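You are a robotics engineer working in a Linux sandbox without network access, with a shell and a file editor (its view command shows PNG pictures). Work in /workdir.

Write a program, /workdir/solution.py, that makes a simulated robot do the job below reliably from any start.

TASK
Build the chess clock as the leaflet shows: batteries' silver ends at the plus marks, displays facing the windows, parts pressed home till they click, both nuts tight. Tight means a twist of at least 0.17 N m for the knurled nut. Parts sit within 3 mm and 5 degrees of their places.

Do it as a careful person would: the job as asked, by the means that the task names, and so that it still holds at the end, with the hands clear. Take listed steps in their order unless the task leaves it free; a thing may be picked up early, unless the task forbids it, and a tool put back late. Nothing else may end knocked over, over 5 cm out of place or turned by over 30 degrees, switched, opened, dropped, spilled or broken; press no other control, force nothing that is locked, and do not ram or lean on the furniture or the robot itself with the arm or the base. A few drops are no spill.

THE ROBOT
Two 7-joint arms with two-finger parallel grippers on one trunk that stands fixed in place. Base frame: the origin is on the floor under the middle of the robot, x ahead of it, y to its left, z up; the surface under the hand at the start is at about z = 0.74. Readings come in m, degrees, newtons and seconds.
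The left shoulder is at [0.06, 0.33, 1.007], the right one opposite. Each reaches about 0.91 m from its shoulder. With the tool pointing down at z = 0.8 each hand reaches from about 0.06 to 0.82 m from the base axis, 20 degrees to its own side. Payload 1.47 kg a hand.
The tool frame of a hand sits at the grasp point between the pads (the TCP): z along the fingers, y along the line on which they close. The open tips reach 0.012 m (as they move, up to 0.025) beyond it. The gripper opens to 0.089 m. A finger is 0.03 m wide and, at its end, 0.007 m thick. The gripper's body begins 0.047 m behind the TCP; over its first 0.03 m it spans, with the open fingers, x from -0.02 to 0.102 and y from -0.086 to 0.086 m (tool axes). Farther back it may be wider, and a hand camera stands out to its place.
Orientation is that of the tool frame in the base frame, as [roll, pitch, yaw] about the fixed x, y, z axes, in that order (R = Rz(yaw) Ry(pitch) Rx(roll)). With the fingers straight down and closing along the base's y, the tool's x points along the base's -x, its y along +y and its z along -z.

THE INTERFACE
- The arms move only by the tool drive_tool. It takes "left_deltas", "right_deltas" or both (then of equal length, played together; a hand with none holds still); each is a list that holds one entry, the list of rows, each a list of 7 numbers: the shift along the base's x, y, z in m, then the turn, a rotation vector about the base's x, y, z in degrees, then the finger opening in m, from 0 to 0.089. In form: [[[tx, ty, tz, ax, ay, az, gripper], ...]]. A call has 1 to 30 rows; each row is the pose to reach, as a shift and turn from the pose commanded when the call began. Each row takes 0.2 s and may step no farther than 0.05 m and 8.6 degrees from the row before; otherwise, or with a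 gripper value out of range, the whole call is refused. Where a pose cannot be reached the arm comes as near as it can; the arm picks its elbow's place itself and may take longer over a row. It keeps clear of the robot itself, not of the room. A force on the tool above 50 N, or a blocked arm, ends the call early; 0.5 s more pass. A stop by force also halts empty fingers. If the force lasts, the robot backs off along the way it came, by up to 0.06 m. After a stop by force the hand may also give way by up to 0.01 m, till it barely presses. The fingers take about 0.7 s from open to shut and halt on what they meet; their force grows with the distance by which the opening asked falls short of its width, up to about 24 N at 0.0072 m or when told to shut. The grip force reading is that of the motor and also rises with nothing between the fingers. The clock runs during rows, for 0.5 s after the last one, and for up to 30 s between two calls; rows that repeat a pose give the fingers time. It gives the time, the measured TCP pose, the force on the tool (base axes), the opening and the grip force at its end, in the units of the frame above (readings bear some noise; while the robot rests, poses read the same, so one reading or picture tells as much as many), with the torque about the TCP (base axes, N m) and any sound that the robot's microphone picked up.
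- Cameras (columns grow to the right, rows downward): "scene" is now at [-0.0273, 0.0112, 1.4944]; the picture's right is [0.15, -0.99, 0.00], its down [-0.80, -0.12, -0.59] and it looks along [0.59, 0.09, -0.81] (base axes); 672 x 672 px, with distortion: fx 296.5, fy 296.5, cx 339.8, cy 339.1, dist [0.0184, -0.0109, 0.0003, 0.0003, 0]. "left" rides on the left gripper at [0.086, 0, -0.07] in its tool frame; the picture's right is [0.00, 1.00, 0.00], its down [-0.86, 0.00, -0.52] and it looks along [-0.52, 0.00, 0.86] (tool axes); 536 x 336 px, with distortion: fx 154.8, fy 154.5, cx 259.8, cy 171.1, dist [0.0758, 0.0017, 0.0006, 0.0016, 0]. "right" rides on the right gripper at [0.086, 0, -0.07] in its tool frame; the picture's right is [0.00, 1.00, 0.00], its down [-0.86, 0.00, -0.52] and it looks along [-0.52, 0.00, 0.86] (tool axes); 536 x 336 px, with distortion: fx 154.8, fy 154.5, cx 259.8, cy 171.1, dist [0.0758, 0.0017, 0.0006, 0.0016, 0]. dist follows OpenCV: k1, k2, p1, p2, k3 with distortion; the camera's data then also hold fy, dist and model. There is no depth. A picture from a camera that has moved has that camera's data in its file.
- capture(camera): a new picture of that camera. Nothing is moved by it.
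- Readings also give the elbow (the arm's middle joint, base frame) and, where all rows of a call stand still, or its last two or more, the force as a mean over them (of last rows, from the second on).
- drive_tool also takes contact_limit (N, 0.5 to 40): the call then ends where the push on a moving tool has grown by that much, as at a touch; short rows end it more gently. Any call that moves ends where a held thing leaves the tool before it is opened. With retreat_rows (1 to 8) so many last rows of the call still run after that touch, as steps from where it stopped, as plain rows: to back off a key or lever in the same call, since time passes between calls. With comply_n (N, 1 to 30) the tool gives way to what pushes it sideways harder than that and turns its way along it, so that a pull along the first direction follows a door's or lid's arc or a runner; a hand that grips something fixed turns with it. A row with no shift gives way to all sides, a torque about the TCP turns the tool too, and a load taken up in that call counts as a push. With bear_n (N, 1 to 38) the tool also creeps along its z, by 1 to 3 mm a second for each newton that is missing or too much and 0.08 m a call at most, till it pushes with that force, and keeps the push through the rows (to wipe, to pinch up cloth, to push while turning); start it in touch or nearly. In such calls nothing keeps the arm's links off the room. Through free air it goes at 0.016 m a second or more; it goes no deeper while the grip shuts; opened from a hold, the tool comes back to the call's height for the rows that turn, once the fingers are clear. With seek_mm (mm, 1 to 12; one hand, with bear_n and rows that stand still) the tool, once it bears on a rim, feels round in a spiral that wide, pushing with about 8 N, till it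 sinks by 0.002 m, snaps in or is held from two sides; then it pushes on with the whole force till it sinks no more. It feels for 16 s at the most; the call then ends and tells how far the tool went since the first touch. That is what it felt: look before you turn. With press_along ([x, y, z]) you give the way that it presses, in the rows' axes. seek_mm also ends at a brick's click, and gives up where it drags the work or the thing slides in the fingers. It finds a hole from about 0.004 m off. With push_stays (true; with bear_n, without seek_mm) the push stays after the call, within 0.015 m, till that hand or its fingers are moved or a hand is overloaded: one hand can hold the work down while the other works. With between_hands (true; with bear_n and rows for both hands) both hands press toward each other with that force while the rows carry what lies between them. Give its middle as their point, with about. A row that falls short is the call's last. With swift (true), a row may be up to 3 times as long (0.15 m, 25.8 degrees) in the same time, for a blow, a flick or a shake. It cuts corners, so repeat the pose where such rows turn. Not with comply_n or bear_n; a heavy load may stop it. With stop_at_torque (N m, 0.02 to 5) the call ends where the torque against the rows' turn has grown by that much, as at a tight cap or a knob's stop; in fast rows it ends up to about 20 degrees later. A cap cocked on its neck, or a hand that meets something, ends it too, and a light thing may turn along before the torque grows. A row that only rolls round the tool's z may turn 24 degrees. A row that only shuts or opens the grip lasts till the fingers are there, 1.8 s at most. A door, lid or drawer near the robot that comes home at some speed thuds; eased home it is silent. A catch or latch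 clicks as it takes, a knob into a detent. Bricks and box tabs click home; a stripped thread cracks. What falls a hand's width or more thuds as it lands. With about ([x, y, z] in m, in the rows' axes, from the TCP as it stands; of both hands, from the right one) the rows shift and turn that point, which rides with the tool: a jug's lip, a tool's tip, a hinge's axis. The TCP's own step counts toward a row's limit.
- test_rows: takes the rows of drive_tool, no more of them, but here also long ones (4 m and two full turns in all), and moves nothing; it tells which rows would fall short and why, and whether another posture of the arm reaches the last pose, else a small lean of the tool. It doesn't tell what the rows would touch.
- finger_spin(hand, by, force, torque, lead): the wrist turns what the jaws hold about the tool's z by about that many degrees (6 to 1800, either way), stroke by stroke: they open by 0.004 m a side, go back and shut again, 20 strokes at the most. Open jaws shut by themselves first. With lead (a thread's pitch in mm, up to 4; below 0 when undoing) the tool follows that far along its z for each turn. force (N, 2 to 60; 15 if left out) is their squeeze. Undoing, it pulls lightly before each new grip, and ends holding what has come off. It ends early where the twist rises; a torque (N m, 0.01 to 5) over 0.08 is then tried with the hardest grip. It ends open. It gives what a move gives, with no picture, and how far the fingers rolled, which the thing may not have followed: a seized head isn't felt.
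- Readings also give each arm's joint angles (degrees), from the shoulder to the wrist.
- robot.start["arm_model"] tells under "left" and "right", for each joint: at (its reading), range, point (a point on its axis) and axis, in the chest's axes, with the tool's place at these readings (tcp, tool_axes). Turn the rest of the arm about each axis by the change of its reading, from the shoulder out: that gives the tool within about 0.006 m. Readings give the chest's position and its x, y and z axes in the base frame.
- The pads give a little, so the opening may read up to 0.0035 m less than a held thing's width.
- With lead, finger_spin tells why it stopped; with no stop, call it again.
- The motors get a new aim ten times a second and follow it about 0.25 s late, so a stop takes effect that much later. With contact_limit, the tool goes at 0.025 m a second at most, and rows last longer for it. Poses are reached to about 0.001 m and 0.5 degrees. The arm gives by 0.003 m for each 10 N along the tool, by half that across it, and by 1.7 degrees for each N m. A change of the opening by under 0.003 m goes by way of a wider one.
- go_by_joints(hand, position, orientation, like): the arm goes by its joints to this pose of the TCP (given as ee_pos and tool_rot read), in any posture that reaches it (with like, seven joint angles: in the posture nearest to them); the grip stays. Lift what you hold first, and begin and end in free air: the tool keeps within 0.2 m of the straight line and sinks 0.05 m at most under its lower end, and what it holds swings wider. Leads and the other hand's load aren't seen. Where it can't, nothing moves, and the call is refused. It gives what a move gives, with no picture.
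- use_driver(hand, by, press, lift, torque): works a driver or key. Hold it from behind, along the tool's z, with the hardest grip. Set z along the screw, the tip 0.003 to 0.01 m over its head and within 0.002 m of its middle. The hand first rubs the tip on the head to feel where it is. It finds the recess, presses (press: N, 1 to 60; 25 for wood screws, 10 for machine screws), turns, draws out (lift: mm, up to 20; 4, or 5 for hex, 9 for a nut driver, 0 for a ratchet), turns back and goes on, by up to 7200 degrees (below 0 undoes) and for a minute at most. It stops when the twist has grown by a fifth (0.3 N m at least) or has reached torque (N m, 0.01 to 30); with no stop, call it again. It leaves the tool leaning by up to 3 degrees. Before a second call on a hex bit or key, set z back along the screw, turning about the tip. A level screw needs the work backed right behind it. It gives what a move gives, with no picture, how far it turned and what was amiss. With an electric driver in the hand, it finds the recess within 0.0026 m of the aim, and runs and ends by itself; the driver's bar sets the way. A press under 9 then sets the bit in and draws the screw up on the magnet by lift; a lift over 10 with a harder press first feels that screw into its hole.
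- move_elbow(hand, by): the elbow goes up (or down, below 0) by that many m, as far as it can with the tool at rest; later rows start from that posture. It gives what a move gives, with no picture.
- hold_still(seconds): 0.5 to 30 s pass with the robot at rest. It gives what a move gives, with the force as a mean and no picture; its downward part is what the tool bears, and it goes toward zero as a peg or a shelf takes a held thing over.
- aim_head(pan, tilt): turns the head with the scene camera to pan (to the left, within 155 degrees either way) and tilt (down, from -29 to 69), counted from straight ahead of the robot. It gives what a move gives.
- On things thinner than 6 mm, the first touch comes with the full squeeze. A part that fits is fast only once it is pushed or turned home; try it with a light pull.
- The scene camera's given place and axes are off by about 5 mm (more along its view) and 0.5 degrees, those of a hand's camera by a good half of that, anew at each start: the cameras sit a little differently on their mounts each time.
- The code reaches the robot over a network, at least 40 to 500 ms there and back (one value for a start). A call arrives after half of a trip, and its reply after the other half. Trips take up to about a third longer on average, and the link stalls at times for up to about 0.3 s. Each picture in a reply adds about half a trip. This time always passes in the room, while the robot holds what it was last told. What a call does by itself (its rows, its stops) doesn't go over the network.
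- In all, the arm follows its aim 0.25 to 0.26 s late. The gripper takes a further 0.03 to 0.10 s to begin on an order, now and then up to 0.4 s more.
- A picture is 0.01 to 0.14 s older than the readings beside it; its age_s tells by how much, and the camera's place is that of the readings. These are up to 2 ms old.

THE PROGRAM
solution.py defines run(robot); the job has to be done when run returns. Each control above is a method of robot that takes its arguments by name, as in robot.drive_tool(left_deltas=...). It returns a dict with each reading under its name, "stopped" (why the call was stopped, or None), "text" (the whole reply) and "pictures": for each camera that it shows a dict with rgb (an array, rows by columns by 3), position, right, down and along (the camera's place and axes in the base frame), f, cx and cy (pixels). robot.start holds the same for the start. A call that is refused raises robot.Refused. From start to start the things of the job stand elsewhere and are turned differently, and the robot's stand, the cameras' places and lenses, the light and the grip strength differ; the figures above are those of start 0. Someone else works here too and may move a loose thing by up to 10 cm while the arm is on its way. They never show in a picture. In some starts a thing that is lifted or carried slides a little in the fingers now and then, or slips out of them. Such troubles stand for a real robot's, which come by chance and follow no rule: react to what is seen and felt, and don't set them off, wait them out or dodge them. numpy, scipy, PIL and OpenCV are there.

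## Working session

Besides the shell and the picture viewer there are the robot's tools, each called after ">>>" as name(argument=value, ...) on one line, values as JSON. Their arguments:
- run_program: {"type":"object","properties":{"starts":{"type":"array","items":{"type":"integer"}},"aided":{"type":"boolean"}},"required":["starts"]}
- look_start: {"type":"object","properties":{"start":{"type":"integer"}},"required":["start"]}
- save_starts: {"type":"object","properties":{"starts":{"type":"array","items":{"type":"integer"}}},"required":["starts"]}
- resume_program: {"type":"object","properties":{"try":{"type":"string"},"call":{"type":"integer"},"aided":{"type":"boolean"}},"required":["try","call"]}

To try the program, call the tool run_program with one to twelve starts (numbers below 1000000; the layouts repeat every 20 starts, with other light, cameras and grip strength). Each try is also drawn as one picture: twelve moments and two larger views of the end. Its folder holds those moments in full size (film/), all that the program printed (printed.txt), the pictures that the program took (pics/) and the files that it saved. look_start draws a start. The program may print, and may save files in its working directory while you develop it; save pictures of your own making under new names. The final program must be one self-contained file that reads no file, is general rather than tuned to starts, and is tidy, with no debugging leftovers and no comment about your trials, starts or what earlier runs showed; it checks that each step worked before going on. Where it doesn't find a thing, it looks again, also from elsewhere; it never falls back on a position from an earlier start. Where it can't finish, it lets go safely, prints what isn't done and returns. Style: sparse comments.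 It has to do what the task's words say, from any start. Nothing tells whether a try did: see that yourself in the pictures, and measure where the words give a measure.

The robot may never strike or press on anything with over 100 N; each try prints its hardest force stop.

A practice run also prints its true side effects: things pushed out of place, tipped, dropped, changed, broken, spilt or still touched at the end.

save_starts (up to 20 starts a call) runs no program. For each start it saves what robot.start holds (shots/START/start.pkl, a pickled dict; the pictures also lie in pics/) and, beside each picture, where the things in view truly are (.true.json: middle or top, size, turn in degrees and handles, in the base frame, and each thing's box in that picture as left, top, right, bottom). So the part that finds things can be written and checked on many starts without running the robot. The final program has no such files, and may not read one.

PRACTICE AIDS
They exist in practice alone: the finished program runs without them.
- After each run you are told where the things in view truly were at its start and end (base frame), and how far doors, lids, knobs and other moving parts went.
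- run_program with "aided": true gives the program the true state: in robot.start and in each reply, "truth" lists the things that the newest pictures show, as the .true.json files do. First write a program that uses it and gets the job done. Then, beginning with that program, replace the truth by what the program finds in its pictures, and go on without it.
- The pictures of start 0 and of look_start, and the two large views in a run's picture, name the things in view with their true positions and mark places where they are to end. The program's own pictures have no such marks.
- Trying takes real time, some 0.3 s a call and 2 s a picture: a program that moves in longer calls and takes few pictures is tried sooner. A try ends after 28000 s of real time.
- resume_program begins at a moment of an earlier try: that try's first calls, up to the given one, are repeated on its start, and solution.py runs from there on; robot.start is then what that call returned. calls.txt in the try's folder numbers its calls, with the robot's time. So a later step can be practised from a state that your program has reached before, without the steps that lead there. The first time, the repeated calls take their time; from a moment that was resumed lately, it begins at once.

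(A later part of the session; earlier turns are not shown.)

```bash
cd /workdir && ./sl 028 6 95 108 170; echo; ./sl 028 6 256 345 170; cat src/g_scout.py
```

```text
[99] plug 1.0 86 0.14 0.45 0.73 -0.00 -0.05 6.96
[102] onward True 1.6 False
[105] hold buzzer 0.91 55 [-0.1 -0.1 0. ] [-0. 0.01 0. ] true-est [ 0.6 -0.4 0.5]
 [106] l {cl: 6} F[-0.5, -0.1, -0.3] w0.0 r13: the held thing left the tool; the commanded pose is now the measured one
The buzzer: it has left the fingers.
[106] TROUBLE buzzer it has left the fingers
[106] LOST buzzer [0.6362 0.0736 0.7838]

[256] onward True inf False
[256] HANDOVER buzzer -5.9216659537156575 [ 0.53 -0.02 1.02 236.46 -0. 0. ] [ 0.53 0.02 1. 303.05 -90.01 -0.02]
[261] shown 0.83 162 1.42 0.89 -0.21 -2.12 -4.99 -0.19 true-est [0.4 0.5 0.8]
[264] taken 0.0153 0.76 -0.04 0.70 0.11 -0.09 0.05 [-0.3, 0.3, 0.9]
[269] hold buzzer 0.94 62 [0.1 0.2 0.1] [-0. 0.01 0.01] true-est [ 1.2 0.4 -0.8]
[274] plug 0.79 84 -0.30 0.65 -0.83 0.04 0.08 -2.88
[277] onward True 1.4 False
The buzzer: the board is not where it was.
[287] TROUBLE buzzer the board is not where it was
[288] hold buzzer 0.87 62 [-0.3 -0.1 -0. ] [-0. 0.02 -0. ] true-est [ 1.1 -0. 0. ]
[295] shown 0.86 174 -2.59 0.51 0.94 0.08 4.26 -1.78 true-est [-1.2 -0.7 0.7]
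[297] plug 1.0 103 1.36 -0.04 0.03 0.02 -0.03 1.16
[300] onward False 2.3 False
 [307] l {} F[-0.7, -0.4, 0.2] w0.0 heard: thud
The buzzer: it has left the fingers.
[307] TROUBLE buzzer it has left the fingers
[307] LOST buzzer [0.6086 0.138 0.9355]
[321] resolve 0 2.01 0.28 475 0.61 [0.5488 0.0995 0.8147] 140 true-est [ 35.2 9.5 -66.7]
[321] resolve 0 2.01 0.3 497 0.54 [0.5462 0.1001 0.8106] 171 true-est [ 37.8 8.9 -62.6]
[321] resolve 0 2.03 0.32 496 0.53 [0.5455 0.1002 0.8094] 168 true-est [ 38.5 8.8 -61.4]
[327] looked [0.539 0.0896] missing []
[327] trace 0.79 [0.503 0.0656 0.7482] true-est [81. 43.4 -0.2]
 [329] l {cl: 6} F[-0.3, 0.8, 1.7] w0.0 r8: CONTACT
 [335] l {cl: 6} F[-0.1, -0.7, 0.5] w0.0 r14: CONTACT
 [340] l {cl: 6} F[0.2, -0.2, 1.7] w0.0 r7: CONTACT
[342] resolve 0.1 2.15 0.35 431 0.63 [0.4726 0.0542 0.7477] 90 true-est [111.4 54.8 0.3]
[342] resolve 0 2.16 0.37 460 0.85 [0.4717 0.0514 0.766 ] 138 true-est [112.3 57.6 -18. ]
[342] resolve 0.1 2.18 0.39 414 0.63 [0.4719 0.0539 0.7477] 90 true-est [112.1 55.1 0.3]
[344] looked [0.731 0.0496] missing []
[344] trace 0.43 [ 0.5856 -0.0397 0.7482] true-est [ -1.6 148.7 -0.2]
# ---------------------------------------------------------------- looking around

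CLEAR = 0.105


class Scout:
    """Moves the hands over the table and keeps track of what is on it."""

    def __init__(self, robot):
        self.rig, self.table = Rig(robot), Table()
        self.hands, self.board = self.rig.hands, self.table.board
        self.head_mount = np.zeros(6)
        self.board_views = []

    def load(self, hand):
        return next((thing for thing in self.table.things if thing.carrier is hand), None)

    def park(self, hand):
        rest = hand.radial(45 * hand.sign, 0.36, self.table.z + 0.26)
        if norm((hand.aim - rest)[:3, 3]) > 0.02:
            hand.travel(rest, self.table.z + 0.2)

    def bring(self, hand, goal, opening=None):
        """Takes the hand over everything on the table to the goal, with the other hand out of the way."""
        self.park(self.other(hand))
        load = self.load(hand)
        hang = 0.025 if load is None else max(0.025, hand.pose[2, 3] - carry(load.pose, load.shape.corners)[:, 2].min())
        hand.travel(goal, self.table.z + CLEAR + hang, opening)

    def sneak(self, hand, goal, opening):
        """Like bring, but stopping at a touch once the fingers are among the things; tells whether the way was free."""
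        self.bring(hand, shift(z=max(0, self.table.z + CLEAR + 0.025 - goal[2, 3])) @ goal, opening)
        return hand.approach(goal, np.inf)

    def other(self, hand):
        return self.hands[hand is self.hands[0]]

    def overview(self):
        for hand in self.hands:
            self.park(hand)
        return self.rig.look('scene', self.head_mount)

    def find_large(self, wanted):
        for pan, tilt in ((0, 52), (20, 58), (-20, 58)):
            self.rig.call('aim_head', pan=pan, tilt=tilt)
            view = self.overview()
            self.table.search(view, [0.55, 0], 0.66, [t for t in wanted if t.place is None], close=False)
            if all(thing.place is not None for thing in wanted):
                return view
        raise Trouble('not found: ' + ', '.join(t.name for t in wanted if t.place is None))

    def calibrate(self, hand):
        """Finds how the hand's camera sits on its mount from views of the board; gives the board's pose."""
        centre = self.board.pose[:3, 3] + 0.03 * UP
        outward = np.radians(4) * unit(np.cross(centre - hand.shoulder, UP))
        ring = [(50, -12, 0.06), (100, 18, -0.06), (155, -12, -0.06),
                (205, 18, 0.06), (260, -12, 0.06), (310, 10, -0.06)]
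        views, poses = [], []
        for bearing, lean, aside in ring:
            T = pose(centre, hand.azimuth(centre) + bearing, lean) @ DOWN @ shift(-0.035, aside, -0.105)
            for _ in range(10):
                goal = shift(z=max(0, self.table.z + CLEAR + 0.02 - T[2, 3])) @ T
                T = turned(T, outward, centre)
                if hand.reaches(goal):
                    self.bring(hand, goal, 0.0)
                    view = hand.look()
                    guess = self.table.locate(view, self.board, [self.board.pose], 0.04)[1]
                    result = fit([(BOARD, SAME)], guess, [(view, SAME, [])], np.array([0.01, 0.01, 0.01, 0.5, 0.5, 10]),
                                 (6, 5, 4, 3, 2))
                    _log('  view', round(result.support, 2), result.count, _d(result.pose))  #dbg
                    if result.support > 0.65:
                        views.append(view)
                        poses.append(result.pose)
                    break
        if len(views) < 4:
            raise Trouble(f'the {hand.side} camera does not make out the board')
        design = np.vstack([np.hstack([np.eye(3), -view.camera[:3, :3]]) for view in views])
        solution = np.linalg.lstsq(design, np.concatenate([T[:3, 3] for T in poses]), rcond=None)[0]
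        hand.mount[:3] += solution[3:]
        result = fit([(BOARD, SAME)], pose(solution[:3], yaw_of(poses[0])), [(view, SAME, []) for view in views],
                     np.array([0.01, 0.01, 0.01, 0, 0, 10]), (4, 3, 2, 2, 2, 2), [hand.mount])
        _log('calibrated', hand.side, round(result.support, 2), _d(result.pose), _d(twist(hand.mount)))  #dbg
        self.board_views += [(view, result.pose) for view in views]
        return result.pose

    def prepare(self):
        self.find_large([self.board])
        coarse = self.board.pose
        self.board.place = self.calibrate(self.hands[0])
        self.table.z = self.board.pose[2, 3]
        second = self.hands[1]
        second.bias += (self.board.pose - self.calibrate(second))[:3, 3]
        second.aim = shift(*second.bias) @ second.aim
        view = self.overview()
        self.head_mount[:3] += (self.board.pose - coarse)[:3, 3] @ view.camera[:3, :3]
        fit([(BOARD, SAME)], self.board.pose, [(view, SAME, [])], np.zeros(6), mounts=[self.head_mount])
        _log('head', _d(twist(self.head_mount)))  #dbg
        self.table.chart(self.find_large([t for t in self.table.missing() if t.large]))
        for _ in self.sweep(self.board.middle, 0.5, 16):
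            if not self.table.missing():
                break

    def look_over(self, spot, hand=None, height=CLEAR + 0.03):
        hand = hand or min(self.hands, key=lambda h: norm(spot - h.shoulder) + 0.15 * norm(spot - h.aim[:3, 3]))
        radius = np.clip(norm((spot - hand.shoulder)[:2]), 0.32, 0.9)
        for lean in range(0, 41, 5):
            goal = hand.radial(hand.azimuth(spot), radius, self.table.z, lean) @ shift(-0.03, 0, -0.17)
            goal[2, 3] = max(goal[2, 3], self.table.z + height)
            if hand.reaches(goal):
                break
        self.bring(hand, goal, 0.0)
        view = hand.look()
        self.table.update(view, spot, 0.12)
        return view

    def sweep(self, near, spread, looks):
        """Looks at the table patch by patch, the likeliest first; yields each view and its patch's middle."""
        table, inland = self.table, self.table.inland(self.table.surface)
        promise = np.where(table.bare, 0.02, 1) * np.exp(-norm(table.surface - near) / spread) * (inland > 0.02)
        for _ in range(looks):
            for shape, T in table.bodies():
                local = carry(inv(T), table.surface)[:, :2]
                promise[((local > shape.low[:2] - 0.01) & (local < shape.high[:2] + 0.01)).all(1)] = 0
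            spot = max(table.surface[inland > 0.04][::23], key=lambda s: promise @ (norm(table.surface - s) < 0.11))
            view = self.look_over(spot)
            _log('looked', spot[:2], 'missing', [t.name for t in table.missing()])  #dbg
            yield view, spot
            away = norm(table.surface - spot)
            seen = view.sees(table.surface, table.bodies()) & view.inside(view.pixels(table.surface), 15)
            promise *= np.where(seen & (away < 0.18), 0.05, np.where(away < 0.11, 0.5, 1))

    def survey(self, thing, spot):
        """Looks at the spot from three sides; gives the thing's pose if it lies there in any attitude."""
        hand, planner, views = min(self.hands, key=lambda h: norm(spot - h.shoulder)), Planner(self.table, thing), []
        lowest = max(spot[2] + min(thing.shape.radius, 0.06) + 0.04, self.table.z + 0.06)
        for bearing in sorted((75, 180, 285), reverse=bool(hand.posture(hand.aim)[3] > 180)):
            for lean, rise in product((0, 15, 30), (0, 0.025, 0.05, 0.08)):
                goal = hand.radial(hand.azimuth(spot), max(0.25, norm((spot - hand.shoulder)[:2])), lowest + rise, lean)
                goal = goal @ pose(yaw=180 - bearing) @ shift(-0.025)
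                if planner.cost(hand, shift(z=-0.01) @ goal, 0.0, 0.05) < 2.5:
                    if not self.sneak(hand, goal, 0.0):
                        hand.rise(0.02)
                    views.append(hand.look())
                    for neighbour in self.table.around(views[-1], spot, 0.1, 0.6):
                        self.table.track(views[-1], neighbour)
                    break
        return self.table.resolve(views, thing, spot) if len(views) > 1 else None

    def find(self, thing):
        """Looks for a thing that has been moved or has fallen."""
        table, near = self.table, thing.last_seen
        if not thing.fallen and thing.large:
            self.find_large([thing])
        elif not thing.fallen and near is not None:
            self.look_over(near)
        elif thing.fallen:
            thing.place = self.survey(thing, np.array([*near[:2], table.z + 0.02]))
        if thing.place is not None:
            return
        table.chart(self.overview())
        tried = []
        for view, middle in self.sweep(self.board.middle if near is None else near, 0.12, 16):
            spots = table.surface[norm(table.surface - middle) < 0.18] + 0.008 * UP
            for spot in tried:
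                spots = spots[norm(spots - spot) > 0.04]
            sign, spot = table.trace([view], thing, spots)
            _log('  trace', round(sign, 2), spot, _true(thing.name, spot, SAME))  #dbg
            if thing.place is None and sign > 0.08:
                thing.fallen, thing.place = True, self.survey(thing, spot)
                tried.append(spot)
            if thing.place is not None:
                return
        raise Defeat('it is nowhere to be seen')

    def follow_board(self, hand):
        """Measures the board's pose anew, from where the hand is if it can; gives the view that showed it."""
        view = hand.look()
        if self.table.track(view, self.board):
            return view
        for aside in (0, 0.08, -0.08):
            view = self.look_over(self.board.middle + [0, aside, 0], hand, 0.22)
            if self.table.track(view, self.board, 0.11, 48):
                return view
        raise Trouble('the board is not where it was')

    def plus_side(self, y):
        """1 or -1: toward which end of the board's y this battery holder has its plus mark."""
        marks = [lattice([10, 16], [y + 22 * side], [10.3]) * MM for side in SIDES]
        leads = []
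        for view, T in self.board_views:
            ends = [view.brightness(carry(T, arms), [(BOARD, T)]) for arms in marks]
            leads.append(ends[0] - ends[1])
        _log('plus', np.round(leads, 2))  #dbg
        return np.sign(np.nansum(leads))

    def orient_top(self, view, thing):
        """Tells from the corner holes which way round the top panel lies; False if the view doesn't show it."""
        sides = [view.brightness(carry(thing.pose, np.array([[x, 40 * side, 5.1] for x in (-87, 87)]) * MM),
                                 self.table.bodies(thing)) for side in SIDES]
        _log('corner holes', np.round(sides, 2))  #dbg
        if sides[1] < 0.7 * sides[0]:
            thing.place = thing.place @ pose(yaw=180)
        return min(sides) < 0.7 * max(sides)
```

View /workdir/runs/028_start6/film.png

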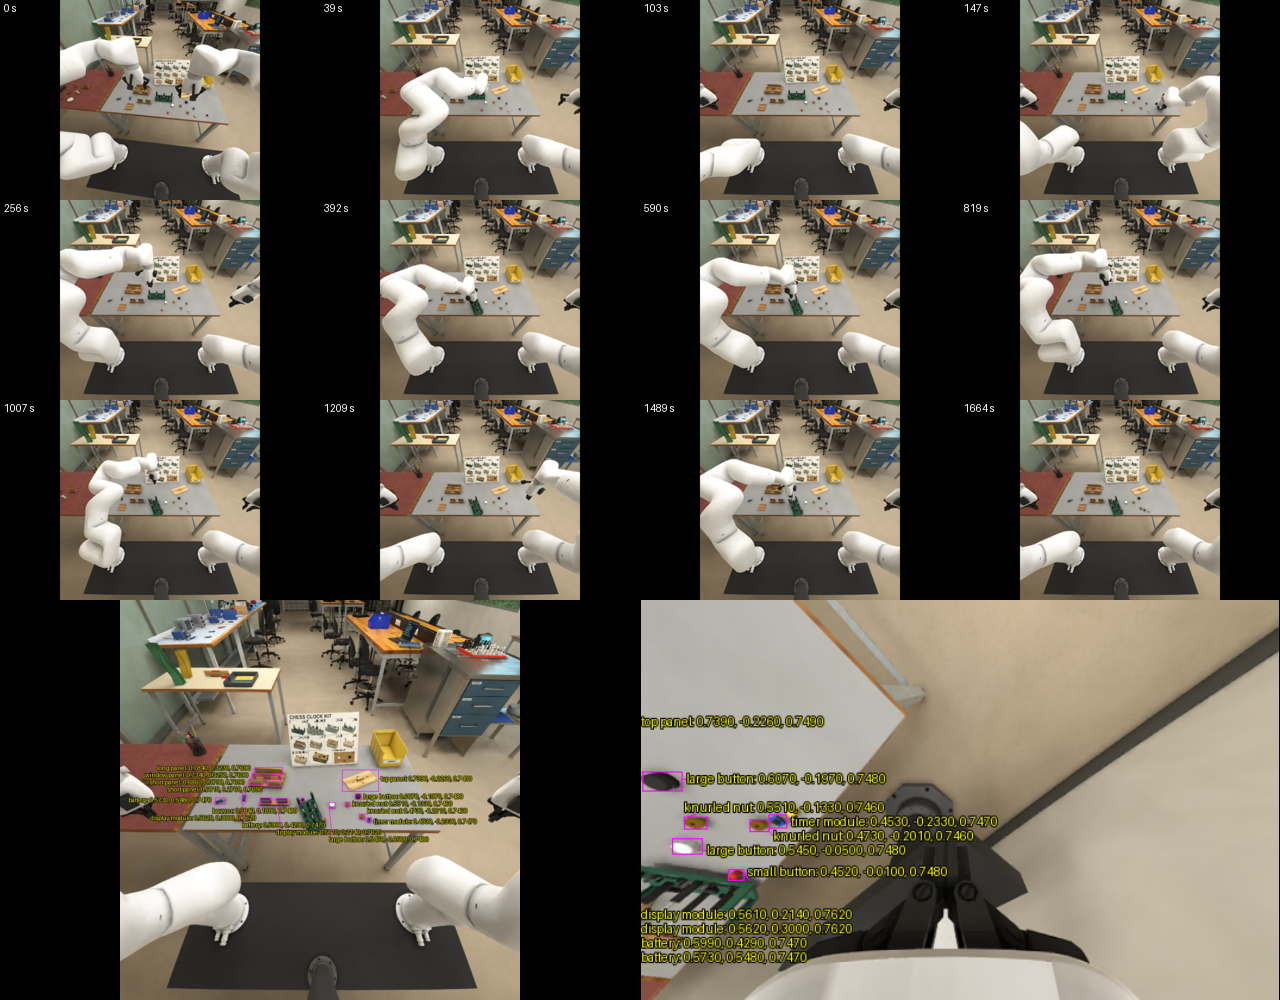

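```bash
cd /workdir && awk '/\[121\] PLAN/,/\[141\]/' keep/028/028_start6/log.txt | cut -c1-190; cat src/d_world.py
```

```text
[121] PLAN buzzer 37.17 ('left', np.float64(0.028300000000000002), array([  0.63,   0.11,   0.78, 246.57, -10.62,  10.59]), '-4.87 8.15 27.49 61.52 80.18 -80.18') 
   [124] drive_ l {'contact_limit': 6} F[-0.5, -0.4, 0.3] w0.028 
[124]   settled 0 [-0.2  0.2  0.2] [-0.14 -0.14 -0.02]
[125] track board 0.83 1125 -0.32 -0.06 0.00 0.00 0.00 -0.02
   [126] drive_ l {'contact_limit': 6} F[-0.2, 0.4, -0.8] w0.028 
[126]   settled 0 [-0.2 -0.6  0.6] [-0.14 -0.14 -0.02]
   [127] drive_ l {'contact_limit': 6} F[0.4, 0.0, -0.6] w0.028 
   [128] drive_ l {'contact_limit': 6} F[0.1, -0.9, 1.0] w0.028 
[128]   settled 1 [-0.6  0.2  0.5] [-0.14 -0.14 -0.02]
[129]   between True 1.0 21 0.00 -0.75 -0.06 -0.69 0.00 -0.00
[130] gripped buzzer 0.0157 [ 1.5513 -1.8726  1.9592] [-0.6, -2.2, 3.0]
[132] hold buzzer 0.33 9 [-0.3  0.  -0. ] [ 0. -0. -0.] true-est [-5.8 -3.2  3.9]
   [136] drive_ l {} F[-0.2, -0.1, -6.1] w0.0157 heard: thud
[138]   onward True inf False
[138] SETDOWN buzzer [0.523  0.0815 0.7402] 90.0 36.00000000959343
   [140] drive_ l {'contact_limit': 2.5} F[0.5, 0.4, -3.5] w0.0157 stopped in row 8 (left hand): the force on the tool changed by as much as was asked; the commanded pose now lies on the row
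   [144] drive_ l {'contact_limit': 6} F[-0.6, -0.6, -0.5] w0.0 
[144]   settled 0 [ 0.2 -0.4  1. ] [-0.55 -0.44  0.11]
[145] track board 0.06 1142 -4.18 1.91 -0.00 0.00 0.00 6.26
   [148] drive_ l {'contact_limit': 6} F[0.8, -0.1, 0.0] w0.0 
[148]   settled 0 [0.4 0.5 0.8] [ 0.48 -0.37 -0.19]
   [152] drive_ l {'contact_limit': 6} F[0.1, -0.2, 0.3] w0.0 
[152]   settled 0 [ 0.1 -0.1  0.4] [ 0.14  0.58 -0.09]
[153] track board 0.05 1490 -1.13 -3.60 0.00 0.00 0.00 8.81
[153]   resolve 0 2.13 0.35 443 0.86 [0.4781 0.0492 0.7658] 90 true-est [ 202.9 -308.2  -17.8]
[153]   resolve 0 2.13 0.34 462 0.85 [0.4771 0.049  0.766 ] 89 true-est [ 203.9 -308.   -18. ]
[153]   resolve 0 2.14 0.36 444 0.85 [0.4782 0.0493 0.7666] 90 true-est [ 202.8 -308.3  -18.6]
   [158] go_by_ l {'hand': 'left', 'position': [0.3149, 0.5844, 1.0014], 'orientation': [-179.6, 0.2, 45.2], 'like': [-45.00000000000001, 10, 0, 100, 0, 75, 0.0]} F[0.7, -0.6, 0.0] w0.0 
[160] track board 0.02 1307 -7.72 -4.29 -0.00 0.00 0.00 10.04
[160] track white button 0.87 164 -0.02 -0.58 0.00 0.00 0.00 -0.00
[160] track red button 0.46 136 0.11 -1.12 0.00 0.00 0.00 0.00
[160] looked [0.547  0.0656] missing []
[160]   trace 0.82 [0.4687 0.0468 0.7482] true-est [ 212.3 -305.8   -0.2]
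   [162] go_by_ l {'hand': 'left', 'position': [0.5223, 0.0817, 0.9124], 'orientation': [180.0, 0.1, -28.6], 'like': [28.49004009869269, 10, 0, 100, 0, 75, 0.0]} F[-0.3, -0.3, -1.0] w0.0 
   [164] drive_ l {'contact_limit': 6} F[0.6, 0.1, 0.1] w0.0 
[164]   settled 0 [-0.   0.8 -0.1] [-0.01 -0.14  0.12]
[165] track red button 0.31 91 -0.39 -1.29 0.00 0.00 0.00 0.00
   [168] drive_ l {'contact_limit': 6} F[0.1, -0.2, -0.4] w0.0 
[168]   settled 0 [-0.4 -0.5  0.3] [ 0.08 -0.06 -0.08]
[169] track red button 0.48 133 -0.27 -1.57 0.00 0.00 0.00 8.00
   [172] drive_ l {'contact_limit': 6} F[-0.2, -0.5, 0.4] w0.0 
[172]   settled 0 [ 0.1 -0.  -0.2] [-0.12  0.26  0.12]
[173]   resolve 0.1 2.04 0.3 443 0.38 [0.4951 0.0273 0.7477] 90 true-est [ 185.9 -286.3    0.3]
[173]   resolve 0 2.06 0.31 485 0.7 [0.4946 0.0259 0.7904] 173 true-est [ 186.4 -284.9  -42.4]
[173]   resolve 0 2.13 0.37 504 0.7 [0.4945 0.0261 0.7906] 171 true-est [ 186.5 -285.1  -42.6]
[176] track stand 0.94 373 0.07 -0.34 0.00 0.00 0.00 0.04
[176] track battery 0.84 208 -0.14 0.10 0.00 0.00 0.00 0.00
[176] track tray 0.86 174 -0.18 -0.39 0.00 0.00 0.00 -0.00
[176] looked [0.587  0.2976] missing []
[176]   trace 0.43 [0.555  0.1216 0.7482] true-est [ 126.  -380.6   -0.2]
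   [178] drive_ l {'contact_limit': 6} F[0.5, -0.5, -0.4] w0.0 
[178]   settled 0 [-0.1  0.2 -0.1] [ 0.06  0.08 -0.18]
[179] track board 0.05 1077 -2.68 -0.35 0.00 0.00 0.00 3.29
[179] track stand 0.99 335 -0.40 0.59 0.00 0.00 0.00 -0.07
   [182] drive_ l {'contact_limit': 6} F[-1.3, -0.3, 0.0] w0.0 stopped in row 12 (left hand): the force on the tool changed by as much as was asked; the commanded pose now lies on the row's 
[184] track stand 0.94 492 -0.16 -0.32 0.00 0.00 0.00 0.06
   [187] drive_ l {'contact_limit': 6} F[1.4, -2.5, 2.4] w0.0 
[187]   settled 0 [0.1 0.4 0.6] [-0.48  0.17 -0.08]
[188] track board 0.05 1143 -13.14 7.97 0.00 0.00 0.00 0.38
[188]   resolve 0 2.13 0.37 456 0.77 [0.5247 0.0975 0.7712] 88 true-est [ 156.3 -356.5  -23.2]
[188]   resolve 0.1 2.17 0.36 426 0.64 [0.5196 0.1011 0.7477] 90 true-est [ 161.4 -360.1    0.3]
[188]   resolve 0.1 2.17 0.37 427 0.64 [0.519  0.101  0.7477] 90 true-est [ 162.  -360.     0.3]
[191] track board 0.08 995 -22.21 -1.24 0.00 0.00 0.00 2.39
[191] looked [0.747  0.0656] missing []
[191]   trace 0.42 [0.654  0.1425 0.7482] true-est [  27.  -401.5   -0.2]
   [193] drive_ l {'contact_limit': 6} F[-0.8, -0.2, 0.3] w0.0 
[193]   settled 0 [-0.9  1.4 -0.1] [ 0.34 -0.21  0.21]
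   [197] drive_ l {'contact_limit': 6} F[-0.1, 0.8, -0.5] w0.0 
[197]   settled 0 [0.  1.8 0.2] [0.32 0.01 0.21]
[198] track board 0.05 1236 -8.50 -0.35 -0.00 0.00 0.00 9.24
   [201] drive_ l {'contact_limit': 6} F[1.3, 0.2, 0.4] w0.0 
[201]   settled 0 [-0.3  1.1 -0.1] [-0.28  0.41  0.  ]
[202]   resolve 0 1.84 0.24 410 0.34 [0.6089 0.1151 0.8139] 83 true-est [  72.1 -374.1  -65.9]
[202]   resolve 0 1.84 0.23 418 0.33 [0.6092 0.1118 0.8147] 98 true-est [  71.8 -370.8  -66.7]
[202]   resolve 0 1.86 0.31 355 0.28 [0.6058 0.1124 0.8156] 92 true-est [  75.2 -371.4  -67.6]
[205] track white button 0.81 163 -0.27 0.05 0.00 0.00 0.00 -0.00
[205] track red button 0.5 135 0.32 -2.21 0.00 0.00 0.00 -0.00
[205] looked [0.523  0.0736] missing []
[205]   trace 0.77 [0.5115 0.069  0.7482] true-est [ 169.5 -328.    -0.2]
   [207] drive_ l {'contact_limit': 6} F[0.0, -0.5, 2.1] w0.0 stopped in row 8 (left hand): the force on the tool changed by as much as was asked; the commanded pose now lies on the row's li
[209] track board 0.07 1167 -11.19 0.93 -0.00 0.00 0.00 3.85
[209] track red button 0.46 91 0.43 -2.28 0.00 0.00 0.00 -0.00
   [211] drive_ l {'contact_limit': 6} F[1.0, -1.1, 0.3] w0.0 stopped in row 13 (left hand): the force on the tool changed by as much as was asked; the commanded pose now lies on the row's l
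[213] track red button 0.54 134 0.05 -2.41 0.00 0.00 0.00 -8.00
   [216] drive_ l {'contact_limit': 6} F[0.5, 1.2, 2.5] w0.0 stopped in row 12 (left hand): the force on the tool changed by as much as was asked; the commanded pose now lies on the row's li
[218] track board 0.03 1475 -5.33 -4.13 0.00 0.00 0.00 -3.73
[218] track red button 0.27 106 -0.52 -2.10 0.00 0.00 0.00 -8.00
[218]   resolve 0 2.19 0.44 456 0.71 [0.4782 0.0521 0.7537] 66 true-est [ 202.8 -311.1   -5.7]
[218]   resolve 0.1 2.21 0.38 431 0.69 [0.4718 0.0503 0.7477] 90 true-est [ 209.2 -309.3    0.3]
[218]   resolve 0.1 2.21 0.38 430 0.69 [0.4718 0.0503 0.7477] 90 true-est [ 209.2 -309.3    0.3]
[222] track timer 0.99 150 0.20 -0.23 0.00 0.00 0.00 0.28
[222] track black button 1.0 131 -0.28 0.25 0.00 0.00 0.00 0.00
[222] track nut 1.0 198 -0.19 0.19 0.00 0.00 0.00 0.00
[222] track nut 0.97 225 -0.00 0.37 0.00 0.00 0.00 0.00
[222] looked [ 0.555  -0.1824] missing []
[222]   trace 0.63 [ 0.679  -0.2624  0.7482] true-est [ 2.   3.4 -0.2]
   [224] drive_ r {'contact_limit': 6} F[-0.1, -0.6, -0.3] w0.0 
[224]   settled 0 [-0.2 -1.8 -0.4] [ 0.11  0.08 -0.34]
[225] track top panel 0.77 364 0.38 0.32 0.00 0.00 0.00 -0.24
[225] track black button 0.96 169 0.11 0.00 0.00 0.00 0.00 0.00
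   [228] drive_ r {'contact_limit': 6} F[-0.6, -0.6, -0.1] w0.0 
[228]   settled 0 [-0.4 -1.3 -0.2] [ 0.03 -0.3  -0.24]
[229] track top panel 1.0 357 0.00 0.53 0.00 0.00 0.00 0.23
[229] track black button 0.95 170 0.34 -0.10 0.00 0.00 0.00 0.00
   [232] drive_ r {'contact_limit': 6} F[-0.4, 0.2, -0.1] w0.0 
[232]   settled 0 [-0.1 -1.9 -0.4] [-0.07  0.19 -0.14]
[233] track top panel 0.99 383 0.02 -0.47 0.00 0.00 0.00 -0.07
[233] track black button 1.0 102 -0.05 0.04 0.00 0.00 0.00 0.00
[233]   resolve 0.1 2.82 0.97 478 0.7 [ 0.6805 -0.2589  0.7477] 90 true-est [ 0.5 -0.1  0.3]
[233]   resolve 0.1 2.83 0.99 462 0.7 [ 0.6805 -0.259   0.7477] 90 true-est [ 0.5 -0.   0.3]
[233]   resolve 0.1 2.84 0.99 466 0.7 [ 0.6805 -0.259   0.7477] 90 true-est [ 0.5 -0.   0.3]
[233] FOUND buzzer [ 0.6805 -0.259   0.7477] 90 true-est [ 0.5 -0.   0.3]
[233] PLAN buzzer 22.61 ('right', np.float64(0.02), array([ 0.68, -0.24,  0.77, 96.14, -0.  ,  0.  ]), '10.31 -0.00 24.27 0.00 90.00 0.00') 
   [237] drive_ r {'contact_limit': 6} F[0.1, 1.2, 0.1] w0.0199 
[237]   settled 0 [ 0.3 -1.7 -0.5] [ 0.02 -0.1   0.03]
[238] track top panel 0.95 436 0.15 -0.04 0.00 0.00 0.00 -0.05
   [239] drive_ r {'contact_limit': 6} F[-1.4, 0.4, -0.5] w0.0199 
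   [240] drive_ r {'contact_limit': 6} F[-0.2, 0.5, 0.0] w0.0199 
   [241] drive_ r {'contact_limit': 6} F[0.0, 0.0, -0.6] w0.0199 
   [242] drive_ r {'contact_limit': 6} F[0.2, -1.1, -0.1] w0.0199 
[242]   settled 3 [-0.1  0.2  0.3] [ 0.02 -0.1   0.03]
   [243] drive_ r {'contact_limit': 6} F[0.3, 1.2, -0.7] w0.0199 
   [244] drive_ r {'contact_limit': 6} F[0.2, -0.3, 0.0] w0.0199 
[244]   settled 1 [0.5 0.4 0.4] [ 0.02 -0.1   0.03]
[245]   between True 0.92 153 0.00 0.16 -0.23 1.06 -0.00 0.00
[246] gripped buzzer 0.0081 [0.2143 0.6081 0.3946] [-0.4, 0.5, 0.4]
[248] hold buzzer 0.91 119 [-0.6 -0.4  0.1] [ 0.   -0.01 -0.02] true-est [ 0.6 -0.1  0.1]
   [251] go_by_ l {'hand': 'left', 'position': [0.3162, 0.5841, 1.0004], 'orientation': [180.0, -0.1, 45.2], 'like': [-45.00000000000001, 10, 0, 100, 0, 75, 0.0]} F[-0.6, -0.4, -0.2] w0.0 
[256]   onward True inf False
[256] HANDOVER buzzer -5.9216659537156575 [  0.53  -0.02   1.02 236.46  -0.     0.  ] [  0.53   0.02   1.   303.05 -90.01  -0.02]
[261]   shown 0.83 162 1.42 0.89 -0.21 -2.12 -4.99 -0.19 true-est [0.4 0.5 0.8]
   [262] drive_ l {'contact_limit': 6} F[0.3, 1.1, 0.7] w0.0267 
   [263] drive_ l {'contact_limit': 6} F[0.4, -0.6, 0.9] w0.0267 
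[263]   settled 1 [-0.   0.5  0.3] [-0.3   0.02  0.01]
[264]   taken 0.0153 0.76 -0.04 0.70 0.11 -0.09 0.05 [-0.3, 0.3, 0.9]
[269] hold buzzer 0.94 62 [0.1 0.2 0.1] [-0.    0.01  0.01] true-est [ 1.2  0.4 -0.8]
[274]   plug 0.79 84 -0.30 0.65 -0.83 0.04 0.08 -2.88
[277]   onward True 1.4 False
[280] track board 0.02 1343 -4.60 0.44 -0.00 0.00 0.00 3.28
[283] track board 0.07 1182 -14.90 5.72 -0.00 0.00 0.00 15.59
[283] track board 0.02 1302 -2.29 -0.43 0.00 0.00 0.00 -0.56
[285] track board 0.08 1308 -21.86 -0.41 0.00 0.00 0.00 3.95
[285] track stand 0.96 469 0.60 0.18 0.00 0.00 0.00 -0.05
[285] track board 0.02 1336 -3.84 0.22 0.00 0.00 0.00 -0.42
[287] track board 0.07 1296 -14.41 -9.65 -0.00 0.00 0.00 -8.48
[287] track white button 0.75 167 -0.87 0.68 0.00 0.00 0.00 -0.00
[287] track board 0.02 1362 -3.90 -0.27 0.00 0.00 0.00 -2.11
The buzzer: the board is not where it was.
[287] TROUBLE buzzer the board is not where it was
[288] hold buzzer 0.87 62 [-0.3 -0.1 -0. ] [-0.    0.02 -0.  ] true-est [ 1.1 -0.   0. ]
[295]   shown 0.86 174 -2.59 0.51 0.94 0.08 4.26 -1.78 true-est [-1.2 -0.7  0.7]
[297]   plug 1.0 103 1.36 -0.04 0.03 0.02 -0.03 1.16
[300]   onward False 2.3 False
[303] track board 0.02 1287 -9.15 10.93 -0.00 0.00 0.00 -2.43
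[306] track board 0.07 1191 -14.59 5.81 0.00 0.00 0.00 15.93
[306] track board 0.02 1316 -1.55 -3.71 0.00 0.00 0.00 -1.79
   [307] drive_ l {} F[-0.7, -0.4, 0.2] w0.0 heard: thud
The buzzer: it has left the fingers.
[307] TROUBLE buzzer it has left the fingers
[307] LOST buzzer [0.6086 0.138  0.9355]
   [310] go_by_ l {'hand': 'left', 'position': [0.6066, 0.1395, 0.9596], 'orientation': [179.7, 0.0, -19.2], 'like': [19.20589261353535, 10, 0, 100, 0, 75, 0.0]} F[0.5, 0.9, 0.2] w0.0041 
   [312] drive_ l {'contact_limit': 6} F[-0.2, 0.2, -0.4] w0.0 
[312]   settled 0 [-0.1 -0.4 -1.5] [0.2  0.11 0.08]
[313] track board 0.01 1117 -0.28 -2.51 -0.00 0.00 0.00 11.19
[313] track stand 0.75 480 -0.56 -0.38 0.00 0.00 0.00 0.10
   [316] drive_ l {'contact_limit': 6} F[0.6, -0.5, 0.3] w0.0 
[316]   settled 0 [ 0.6  0.2 -0.6] [-0.13 -0.06 -0.22]
[317] track board 0.03 1526 -7.83 2.42 -0.00 0.00 0.00 -4.15
[317] track stand 1.0 432 0.23 0.14 0.00 0.00 0.00 -0.01
   [320] drive_ l {'contact_limit': 6} F[0.2, -0.5, 0.1] w0.0 
[320]   settled 0 [-0.   0.3 -1.4] [-0.2   0.01 -0.02]
[321] track board 0.06 725 -4.90 -11.35 -0.00 0.00 0.00 3.72
[321]   resolve 0 2.01 0.28 475 0.61 [0.5488 0.0995 0.8147] 140 true-est [ 35.2   9.5 -66.7]
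[321]   resolve 0 2.01 0.3 497 0.54 [0.5462 0.1001 0.8106] 171 true-est [ 37.8   8.9 -62.6]
[321]   resolve 0 2.03 0.32 496 0.53 [0.5455 0.1002 0.8094] 168 true-est [ 38.5   8.8 -61.4]
   [325] go_by_ l {'hand': 'left', 'position': [0.3154, 0.585, 1.0001], 'orientation': [179.8, 0.1, 44.7], 'like': [-45.00000000000001, 10, 0, 100, 0, 75, 0.0]} F[-0.1, 0.7, 0.4] w0.0 
[327] looked [0.539  0.0896] missing []
[327]   trace 0.79 [0.503  0.0656 0.7482] true-est [81.  43.4 -0.2]
   [329] drive_ l {'contact_limit': 6} F[-0.3, 0.8, 1.7] w0.0 stopped in row 8 (left hand): the force on the tool changed by as much as was asked; the commanded pose now lies on the row's li
[331] track board 0.07 1134 -12.16 5.11 -0.00 0.00 0.00 -5.61
[331] track red button 0.57 90 -0.54 -2.58 0.00 0.00 0.00 0.00
   [333] go_by_ l {'hand': 'left', 'position': [0.5195, 0.0829, 0.9088], 'orientation': [-180.0, 0.0, -135.8], 'like': [28.172381615679914, 10, 0, 100, 0, 75, -107.6276183843201]} F[0.0, -0.
   [335] drive_ l {'contact_limit': 6} F[-0.1, -0.7, 0.5] w0.0 stopped in row 14 (left hand): the force on the tool changed by as much as was asked; the commanded pose now lies on the row's 
[337] track red button 0.6 134 0.20 -0.26 0.00 0.00 0.00 -11.00
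   [340] drive_ l {'contact_limit': 6} F[0.2, -0.2, 1.7] w0.0 stopped in row 7 (left hand): the force on the tool changed by as much as was asked; the commanded pose now lies on the row's li
[342] track board 0.02 1443 -3.96 -1.51 0.00 0.00 0.00 -4.24
[342] track red button 0.3 107 -0.34 -0.03 0.00 0.00 0.00 8.00
[342]   resolve 0.1 2.15 0.35 431 0.63 [0.4726 0.0542 0.7477] 90 true-est [111.4  54.8   0.3]
[342]   resolve 0 2.16 0.37 460 0.85 [0.4717 0.0514 0.766 ] 138 true-est [112.3  57.6 -18. ]
[342]   resolve 0.1 2.18 0.39 414 0.63 [0.4719 0.0539 0.7477] 90 true-est [112.1  55.1   0.3]
[344] track board 0.08 954 -22.61 5.13 -0.00 0.00 0.00 16.00
[344] looked [0.731  0.0496] missing []
[344]   trace 0.43 [ 0.5856 -0.0397  0.7482] true-est [ -1.6 148.7  -0.2]
   [349] drive_ r {'contact_limit': 6} F[0.3, 0.1, 0.5] w0.0 
[349]   settled 0 [-0.1 -1.1  0.1] [-0.32  0.02  0.08]
[350] track board 0.03 1255 -8.60 0.18 -0.00 0.00 0.00 -9.83
[350] track white button 0.91 165 1.06 -0.28 0.00 0.00 0.00 -0.00
[350] track nut 0.93 209 -0.13 -0.15 0.00 0.00 0.00 0.00
   [353] drive_ r {'contact_limit': 6} F[0.4, -0.4, -0.4] w0.0 
[353]   settled 0 [ 0.6 -1.1 -0.4] [ 0.01 -0.22  0.08]
[354] track nut 0.82 228 0.09 0.57 0.00 0.00 0.00 0.00
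   [356] go_by_ r {'hand': 'right', 'position': [0.5642, -0.0524, 0.9092], 'orientation': [179.9, -0.2, 29.0], 'like': [28.917919141643896, 10, 0, 100, 0, 75, -0.0]} F[-0.3, -0.1, 0.2] w0.0 
< truncated lines 203-458 >
...place

    @property
    def middle(self):
        return carry(self.pose, self.shape.middle)

    def put(self, carrier, place):
        self.carrier, self.place = carrier, place

    def lose(self, fallen=False):
        self.last_seen, self.fallen, self.symmetry = self.middle, fallen, self.kind.symmetry
        self.put(None, None)

    def places(self):
        """Its place and those that it may have been mistaken for: end for end, or after a fall upside down."""
        axes = [UP] * (self.name == 'battery' or self.fallen and self.name == 'display')
        axes += [SAME[0, :3]] * (self.fallen and self.name.endswith(('button', 'nut')))
        return [self.place] + [self.place @ turned(SAME, np.pi * axis, self.shape.centre[0]) for axis in axes]

    def most_upright(self, T):
        """Of the poses that look the same as this one, the most upright."""
        if self.kind.symmetry == 0:
            return T @ pose(yaw=np.degrees(np.arctan2(T[2, 1], T[2, 0])))
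        rolls = [np.arctan2(-T[2, 1], T[2, 2])] if self.name == 'battery' else [0, np.pi * (self.name in WALLS)]
        return min((T @ turned(SAME, [roll, 0, 0], self.shape.middle) for roll in rolls), key=tilt_of)


class Table:
    def __init__(self):
        self.z = 0.74
        self.board = Thing('board')
        self.things = [self.board]
        for name, parts in HOLDS.items():
            holder = Thing(name)
            self.things += [holder] + [Thing(n, holder, shift(*np.array(at) * MM)) for n, *at in parts]
        self.things += [Thing(name) for name in LOOSE]
        self.map = self.surface = self.bare = self.walls = None

    def bodies(self, *without):
        return [(t.shape, t.pose) for t in self.things
                if t.pose is not None and t not in without and t.carrier not in without]

    def members(self, thing, T=SAME):
        return [(thing.shape, T)] + [(t.shape, T @ t.place) for t in self.things if t.carrier is thing]

    def missing(self):
        return [t for t in self.things if t.place is None and not t.fallen]

    def locate(self, view, thing, guesses, radius):
        """The best score and pose for the thing, from guesses that are up to radius off."""
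        size, middle = thing.shape.radius, thing.shape.middle
        centre = np.array([*carry(guesses[0], middle)[:2], self.z + 0.008])
        cell = max(size / 36, norm(centre - view.eye) / view.lens[0, 0] * 0.55)
        plan = Plan(view, centre, radius + 1.7 * size + 8 * cell + 0.01, cell, self.bodies(thing))

        def trial(T, turn=0):
            T = turned(T, np.radians(turn) * UP, carry(T, middle))
            score, move = plan.match(self.members(thing, T), thing.kind.hue)
            return score, shift(*move) @ T

        best = max(map(trial, guesses), key=first)
        if len(guesses) > 1:
            best = max((trial(best[1], turn) for turn in (0, -3, 3, -6, 6)), key=first)
        return best

    def refine(self, view, thing, T, reach=4):
        reaches = (*range(reach if thing.large else 4, 1, -1), 2)
        return fit(self.members(thing), T, [(view, SAME, self.bodies(thing))], ON_TABLE, reaches)

    def orient(self, view, thing, margin=0.0):
        """Turns the thing end for end if its colours suit the view better that way."""
        pivot = thing.shape.centre[0]
        half_turn = turned(SAME, np.pi * UP, pivot)
        if thing.name == 'battery':
            lead = silveriness(view, thing.pose) - silveriness(view, thing.pose @ half_turn)
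        else:
            cell = 0.7 * norm(thing.middle - view.eye) / view.lens[0, 0]
            others = self.bodies(thing, thing.carrier or thing)
            plan = Plan(view, carry(thing.pose, pivot), 1.6 * thing.shape.radius, cell, others)
            lead = plan.prefers(self.members(thing, thing.pose), self.members(thing, thing.pose @ half_turn))
        _log('  orient', thing.name, round(lead, 2))  #dbg
        if lead < -margin:
            thing.place = thing.place @ half_turn

    def track(self, view, thing, radius=0.01, turn=8):
        """Measures anew a thing that has moved and turned no more than that; tells whether it was found."""
        result = self.refine(view, thing, thing.pose)
        guesses = [turned(thing.pose, np.radians(yaw) * UP, thing.middle) for yaw in range(-turn, turn + 1, 8)]
        if result.support < 0.75:
            score, T = self.locate(view, thing, guesses, radius)
            for guess in [T] * (score > 0.45) + guesses * (turn == 8):
                rival = self.refine(view, thing, guess, 8)
                result = max(result, rival, key=lambda r: r.support * min(r.count, result.count))
        _log('track', thing.name, round(result.support, 2), result.count, _d(inv(thing.pose) @ result.pose))  #dbg
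        _show(view, self.members(thing, result.pose), self.bodies(thing), thing.name)  #dbg
        if result.support > 0.55:
            thing.place = result.pose
        return result.support > 0.55

    def around(self, view, centre, radius, share):
        """The things that stand near centre with that share of them in sight."""
        standing = [t for t in self.things if t.carrier is None and t.place is not None and not t.fallen]
        return [t for t in standing if norm(t.middle - centre) < radius + t.shape.radius / 2
                and view.sees(carry(t.pose, t.shape.points[::5]), self.bodies(t)).mean() > share]

    def search(self, view, centre, radius, wanted, close=True):
        """Looks in one view for the wanted things; round things of one hue compete."""
        plan = Plan(view, np.array([*centre[:2], self.z + 0.008]), radius, 0.002 if close else 0.004, self.bodies())
        rivals = [Thing(name) for name, kind in KINDS.items() for t in wanted
                  if kind.hue == t.kind.hue and kind.symmetry == t.kind.symmetry == 0]
        options = []
        for thing in {t.name: t for t in rivals + wanted}.values():
            kind, size = thing.kind, np.sort(thing.shape.high - thing.shape.low)
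            for spot, area in plan.blobs(kind.hue):
                if 0.25 < area / (size[1] * size[2]) < 4 and (not close or self.inland(spot) > 0.008):
                    guesses = [pose([*spot[:2], self.z], yaw) for yaw in range(0, kind.symmetry or 1, 12)]
                    score, T = self.locate(view, thing, guesses, 0.5 * thing.shape.radius)
                    if score > 0.58:
                        result = self.refine(view, thing, T)
                        _log('  option', thing.name, round(score, 2), round(result.support, 2), spot[:2].round(3))  #dbg
                        score = (score + result.support) / 2 if close else score
                        options.append((score, result.pose, thing.name, spot))
        taken = []
        for score, T, name, spot in sorted(options, key=first, reverse=True):
            thing = next((t for t in wanted if t.name == name and t.place is None), None)
            if close and score < 0.68 or any(norm(spot - s) < 0.012 for s in taken):
                continue
            taken.append(spot)
            if thing:
                _log('found', thing.name, round(score, 2), T[:2, 3].round(3), round(yaw_of(T)), round(tilt_of(T)))  #dbg
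                thing.put(None, T)
                for part in self.things:
                    if thing in (part, part.carrier) and part.kind.symmetry == 360:
                        self.orient(view, part)

    def update(self, view, centre, radius):
        """Checks the things around centre against a close view, and looks there for missing ones."""
        obscured = any(thing.fallen and thing.place is None for thing in self.things)
        for thing in self.around(view, centre, radius, 0.7):
            if not self.track(view, thing) and thing is not self.board and not obscured:
                thing.lose()
        for large in (True, False):
            wanted = [t for t in self.missing() if t.large == large]
            if wanted:
                self.search(view, centre, 0.2, wanted)

    def evidence(self, view, thing, centre, radius, cell):
        """Evidence for the thing, leaving out what is seen past the table's edge."""
        result = Evidence(view, centre, radius, cell, self.bodies(thing))
        ground = view.eye + result.rays * (self.z - view.eye[2]) / np.minimum(result.rays[:, 2:], -1e-6)
        result.gain[(self.inland(ground) < 0.012) & np.isinf(result.depth)] = 0
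        return result

    def trace(self, views, thing, spots):
        """How strong the best sign of a fallen thing is among the spots, and where it is."""
        shape, centre = thing.shape, spots.mean(0)
        radius, cell = norm(spots - centre).max() + shape.radius, np.sort(shape.high - shape.low)[1] / 8
        signs = [self.evidence(view, thing, centre, radius, cell).around(spots, shape) for view in views]
        signs = np.sqrt(signs).mean(0) ** 2
        patch = (signs >= 0.5 * signs.max()) & (norm(spots - spots[signs.argmax()]) < 1.6 * shape.radius)
        return signs.max(), spots[patch].mean(0)

    def resolve(self, views, thing, spot):
        """The pose of a thing that lies near the spot in any attitude, or None."""
        shape, hub, known = thing.shape, thing.shape.centre[0], self.bodies(thing)
        ticks = np.linspace(-1, 1, 31) * (0.04 + shape.radius)
        space = lattice(spot[0] + ticks, spot[1] + ticks, self.z + np.arange(0.004, 0.09, 0.004))
        seed = self.trace(views, thing, space)[1]
        evidence = [self.evidence(view, thing, seed, 1.6 * shape.radius + 0.012, shape.radius / 13) for view in views]
        area = np.prod(np.sort(shape.high - shape.low)[1:]) * len(views)
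        stride, shots = np.repeat([0.15 + 4 * shape.radius, 1.5], 3), [(view, SAME, known) for view in views]

        def score(T):
            sunk = self.z - T[2, 3] - (shape.points @ T[2, :3]).min()
            return sum(e.support(shape, T) for e in evidence) / area - 0.3 * max(0, sunk / shape.radius - 0.1)

        def merit(option):
            bonus, result = option
            points = carry(result.pose, shape.points)
            room = min(points[:, 2].min() - self.z, *(s.distance(carry(inv(T), points)) for s, T in known))
            sunk = max(0, -room - 0.0015) * all(apart(shape, T, result.pose) > 0.005 for T in thing.haunts)
            return bonus + result.support + 0.3 * score(result.pose) + 0.25 * np.log(result.count + 1) - 60 * sunk

        def variants(T):
            """Fits from this start: freely, and, which is likelier, at rest on what lies beneath."""
            above = carry(T, shape.middle) + 0.01 * UP
            floors = {self.z, max(self.z, above[2] - cast(known, above, -UP[None])[0][0])}
            flat = np.abs(T[2, :3]).max() > 0.9999
            starts = [(0, T, ANY_WAY)] + [(0.1, grounded(shape, T, z), ON_TABLE) for z in floors if flat]
            return [(bonus, fit([(shape, SAME)], start, shots, slack)) for bonus, start, slack in starts]

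        attitudes = [twist([0, 0, 0, *v]) for v in Rotation.random(150, 0).as_rotvec()]
        guesses = [centred(shape, T, at) for T in attitudes for at in (seed, spot)]
        rough = climb(score, shape, guesses, 2 * stride * ANY_WAY, 1)[0]
        middle = carry(rough, shape.middle)
        starts = climb(score, shape, [rough] + [centred(shape, T, middle) for T in attitudes], stride * ANY_WAY, 3)
        for pitch, roll in [(0, 0), (90, 0), (180, 0), (-90, 0), (0, 90), (0, -90)][:6 if thing.kind.symmetry else 3]:
            level = [pose(yaw=yaw, pitch=pitch, roll=roll) for yaw in range(0, 360, 15)]
            level = [max((centred(shape, T, at) for T in level), key=score) for at in (middle, seed)]
            starts += climb(score, shape, level, stride * ANY_WAY * [1, 1, 1, 0, 0, 1], 1)
        if not thing.kind.symmetry:
            starts += [pose(carry(rough, hub), yaw, 90) @ shift(*-hub) for yaw in range(0, 360, 30)]
        options = [option for T in starts for option in variants(T)]
        options += [(0.12, fit([(shape, SAME)], T, shots, ON_TABLE)) for T in thing.haunts
                    if norm((T[:3, 3] - spot)[:2]) < ticks[-1]]
        rough = max(options, key=merit)[1].pose
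        options += [option for axis in np.eye(3) for option in variants(rough @ turned(SAME, np.pi * axis, hub))]
        best = max(options, key=merit)[1]
        for o in sorted(options, key=merit)[-3:]: _log('  resolve', o[0], round(merit(o), 2), round(o[1].support, 2), o[1].count, round(score(o[1].pose), 2), carry(o[1].pose, shape.middle), round(tilt_of(o[1].pose)), _true(thing.name, carry(o[1].pose, shape.middle), SAME))  #dbg
        for v in views: _show(v, [(shape, best.pose)], known, 'fell')  #dbg
        if best.count > 80 and best.support + min(2 * score(best.pose), 0.3) > 0.85:
            return thing.most_upright(best.pose)
        return None

    def inland(self, points):
        """How far the points are from the table's edge."""
        plan, distances = self.map
        cells = np.clip(np.rint((points - plan.grid[0, 0]) / plan.cell).astype(int), 0, len(distances) - 1)
        return distances[cells[..., 0], cells[..., 1]]

    def chart(self, view):
        """Maps the table top around the board, and takes what bounds it at the far side for walls."""
        plan = Plan(view, self.board.pose[:3, 3], 0.8, 0.004, self.bodies())
        r, g, b = np.moveaxis(cv2.blur(plan.rgb, (3, 3)), -1, 0)
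        even = cv2.morphologyEx(g, cv2.MORPH_GRADIENT, square(3)) < 0.07
        bare = (plan.hue != HIDDEN) & even & (np.abs(r - b) < 0.08 * g) & (g > 0.7) & (g < 1.4)
        bare = cv2.morphologyEx(bare.astype(np.uint8), cv2.MORPH_OPEN, square(4))
        covered = cv2.dilate(bare, square(5)) | cv2.dilate(plan.known.astype(np.uint8), square(9))
        outline = max(cv2.findContours(covered, cv2.RETR_EXTERNAL, cv2.CHAIN_APPROX_NONE)[0], key=cv2.contourArea)
        top = cv2.drawContours(np.zeros_like(bare), [outline], -1, 1, -1)
        top = cv2.morphologyEx(top, cv2.MORPH_CLOSE, square(25))
        self.map = plan, cv2.distanceTransform(top, cv2.DIST_L2, 3) * plan.cell
        self.surface, self.bare = (a[::2, ::2][top[::2, ::2] > 0] for a in (plan.grid, bare > 0))
        self.walls = plan.grid[:-1][top[:-1] > top[1:]]
        self.top, self.plan, self.baremap = top, plan, bare  #dbg


def square(size):
    return np.ones((size, size), np.uint8)


def silveriness(view, T):
    """How well the top of a battery's silver end fits at this pose: warmer than the table, but less so than wood."""
    points = lattice(np.arange(14.5, 23), [-13, 13, -3, -1, 1, 3], [14]) * MM
    red, _, blue = np.log(np.abs(view.colours(view.pixels(carry(T, points)))) + 4).T
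    warmth = (red - blue).reshape(-1, 6)
    warmth = warmth[:, 2:] - warmth[:, :2].min(1, keepdims=True)
    return np.clip(np.minimum(warmth, 0.42 - warmth), -0.05, 0.15).mean()
```

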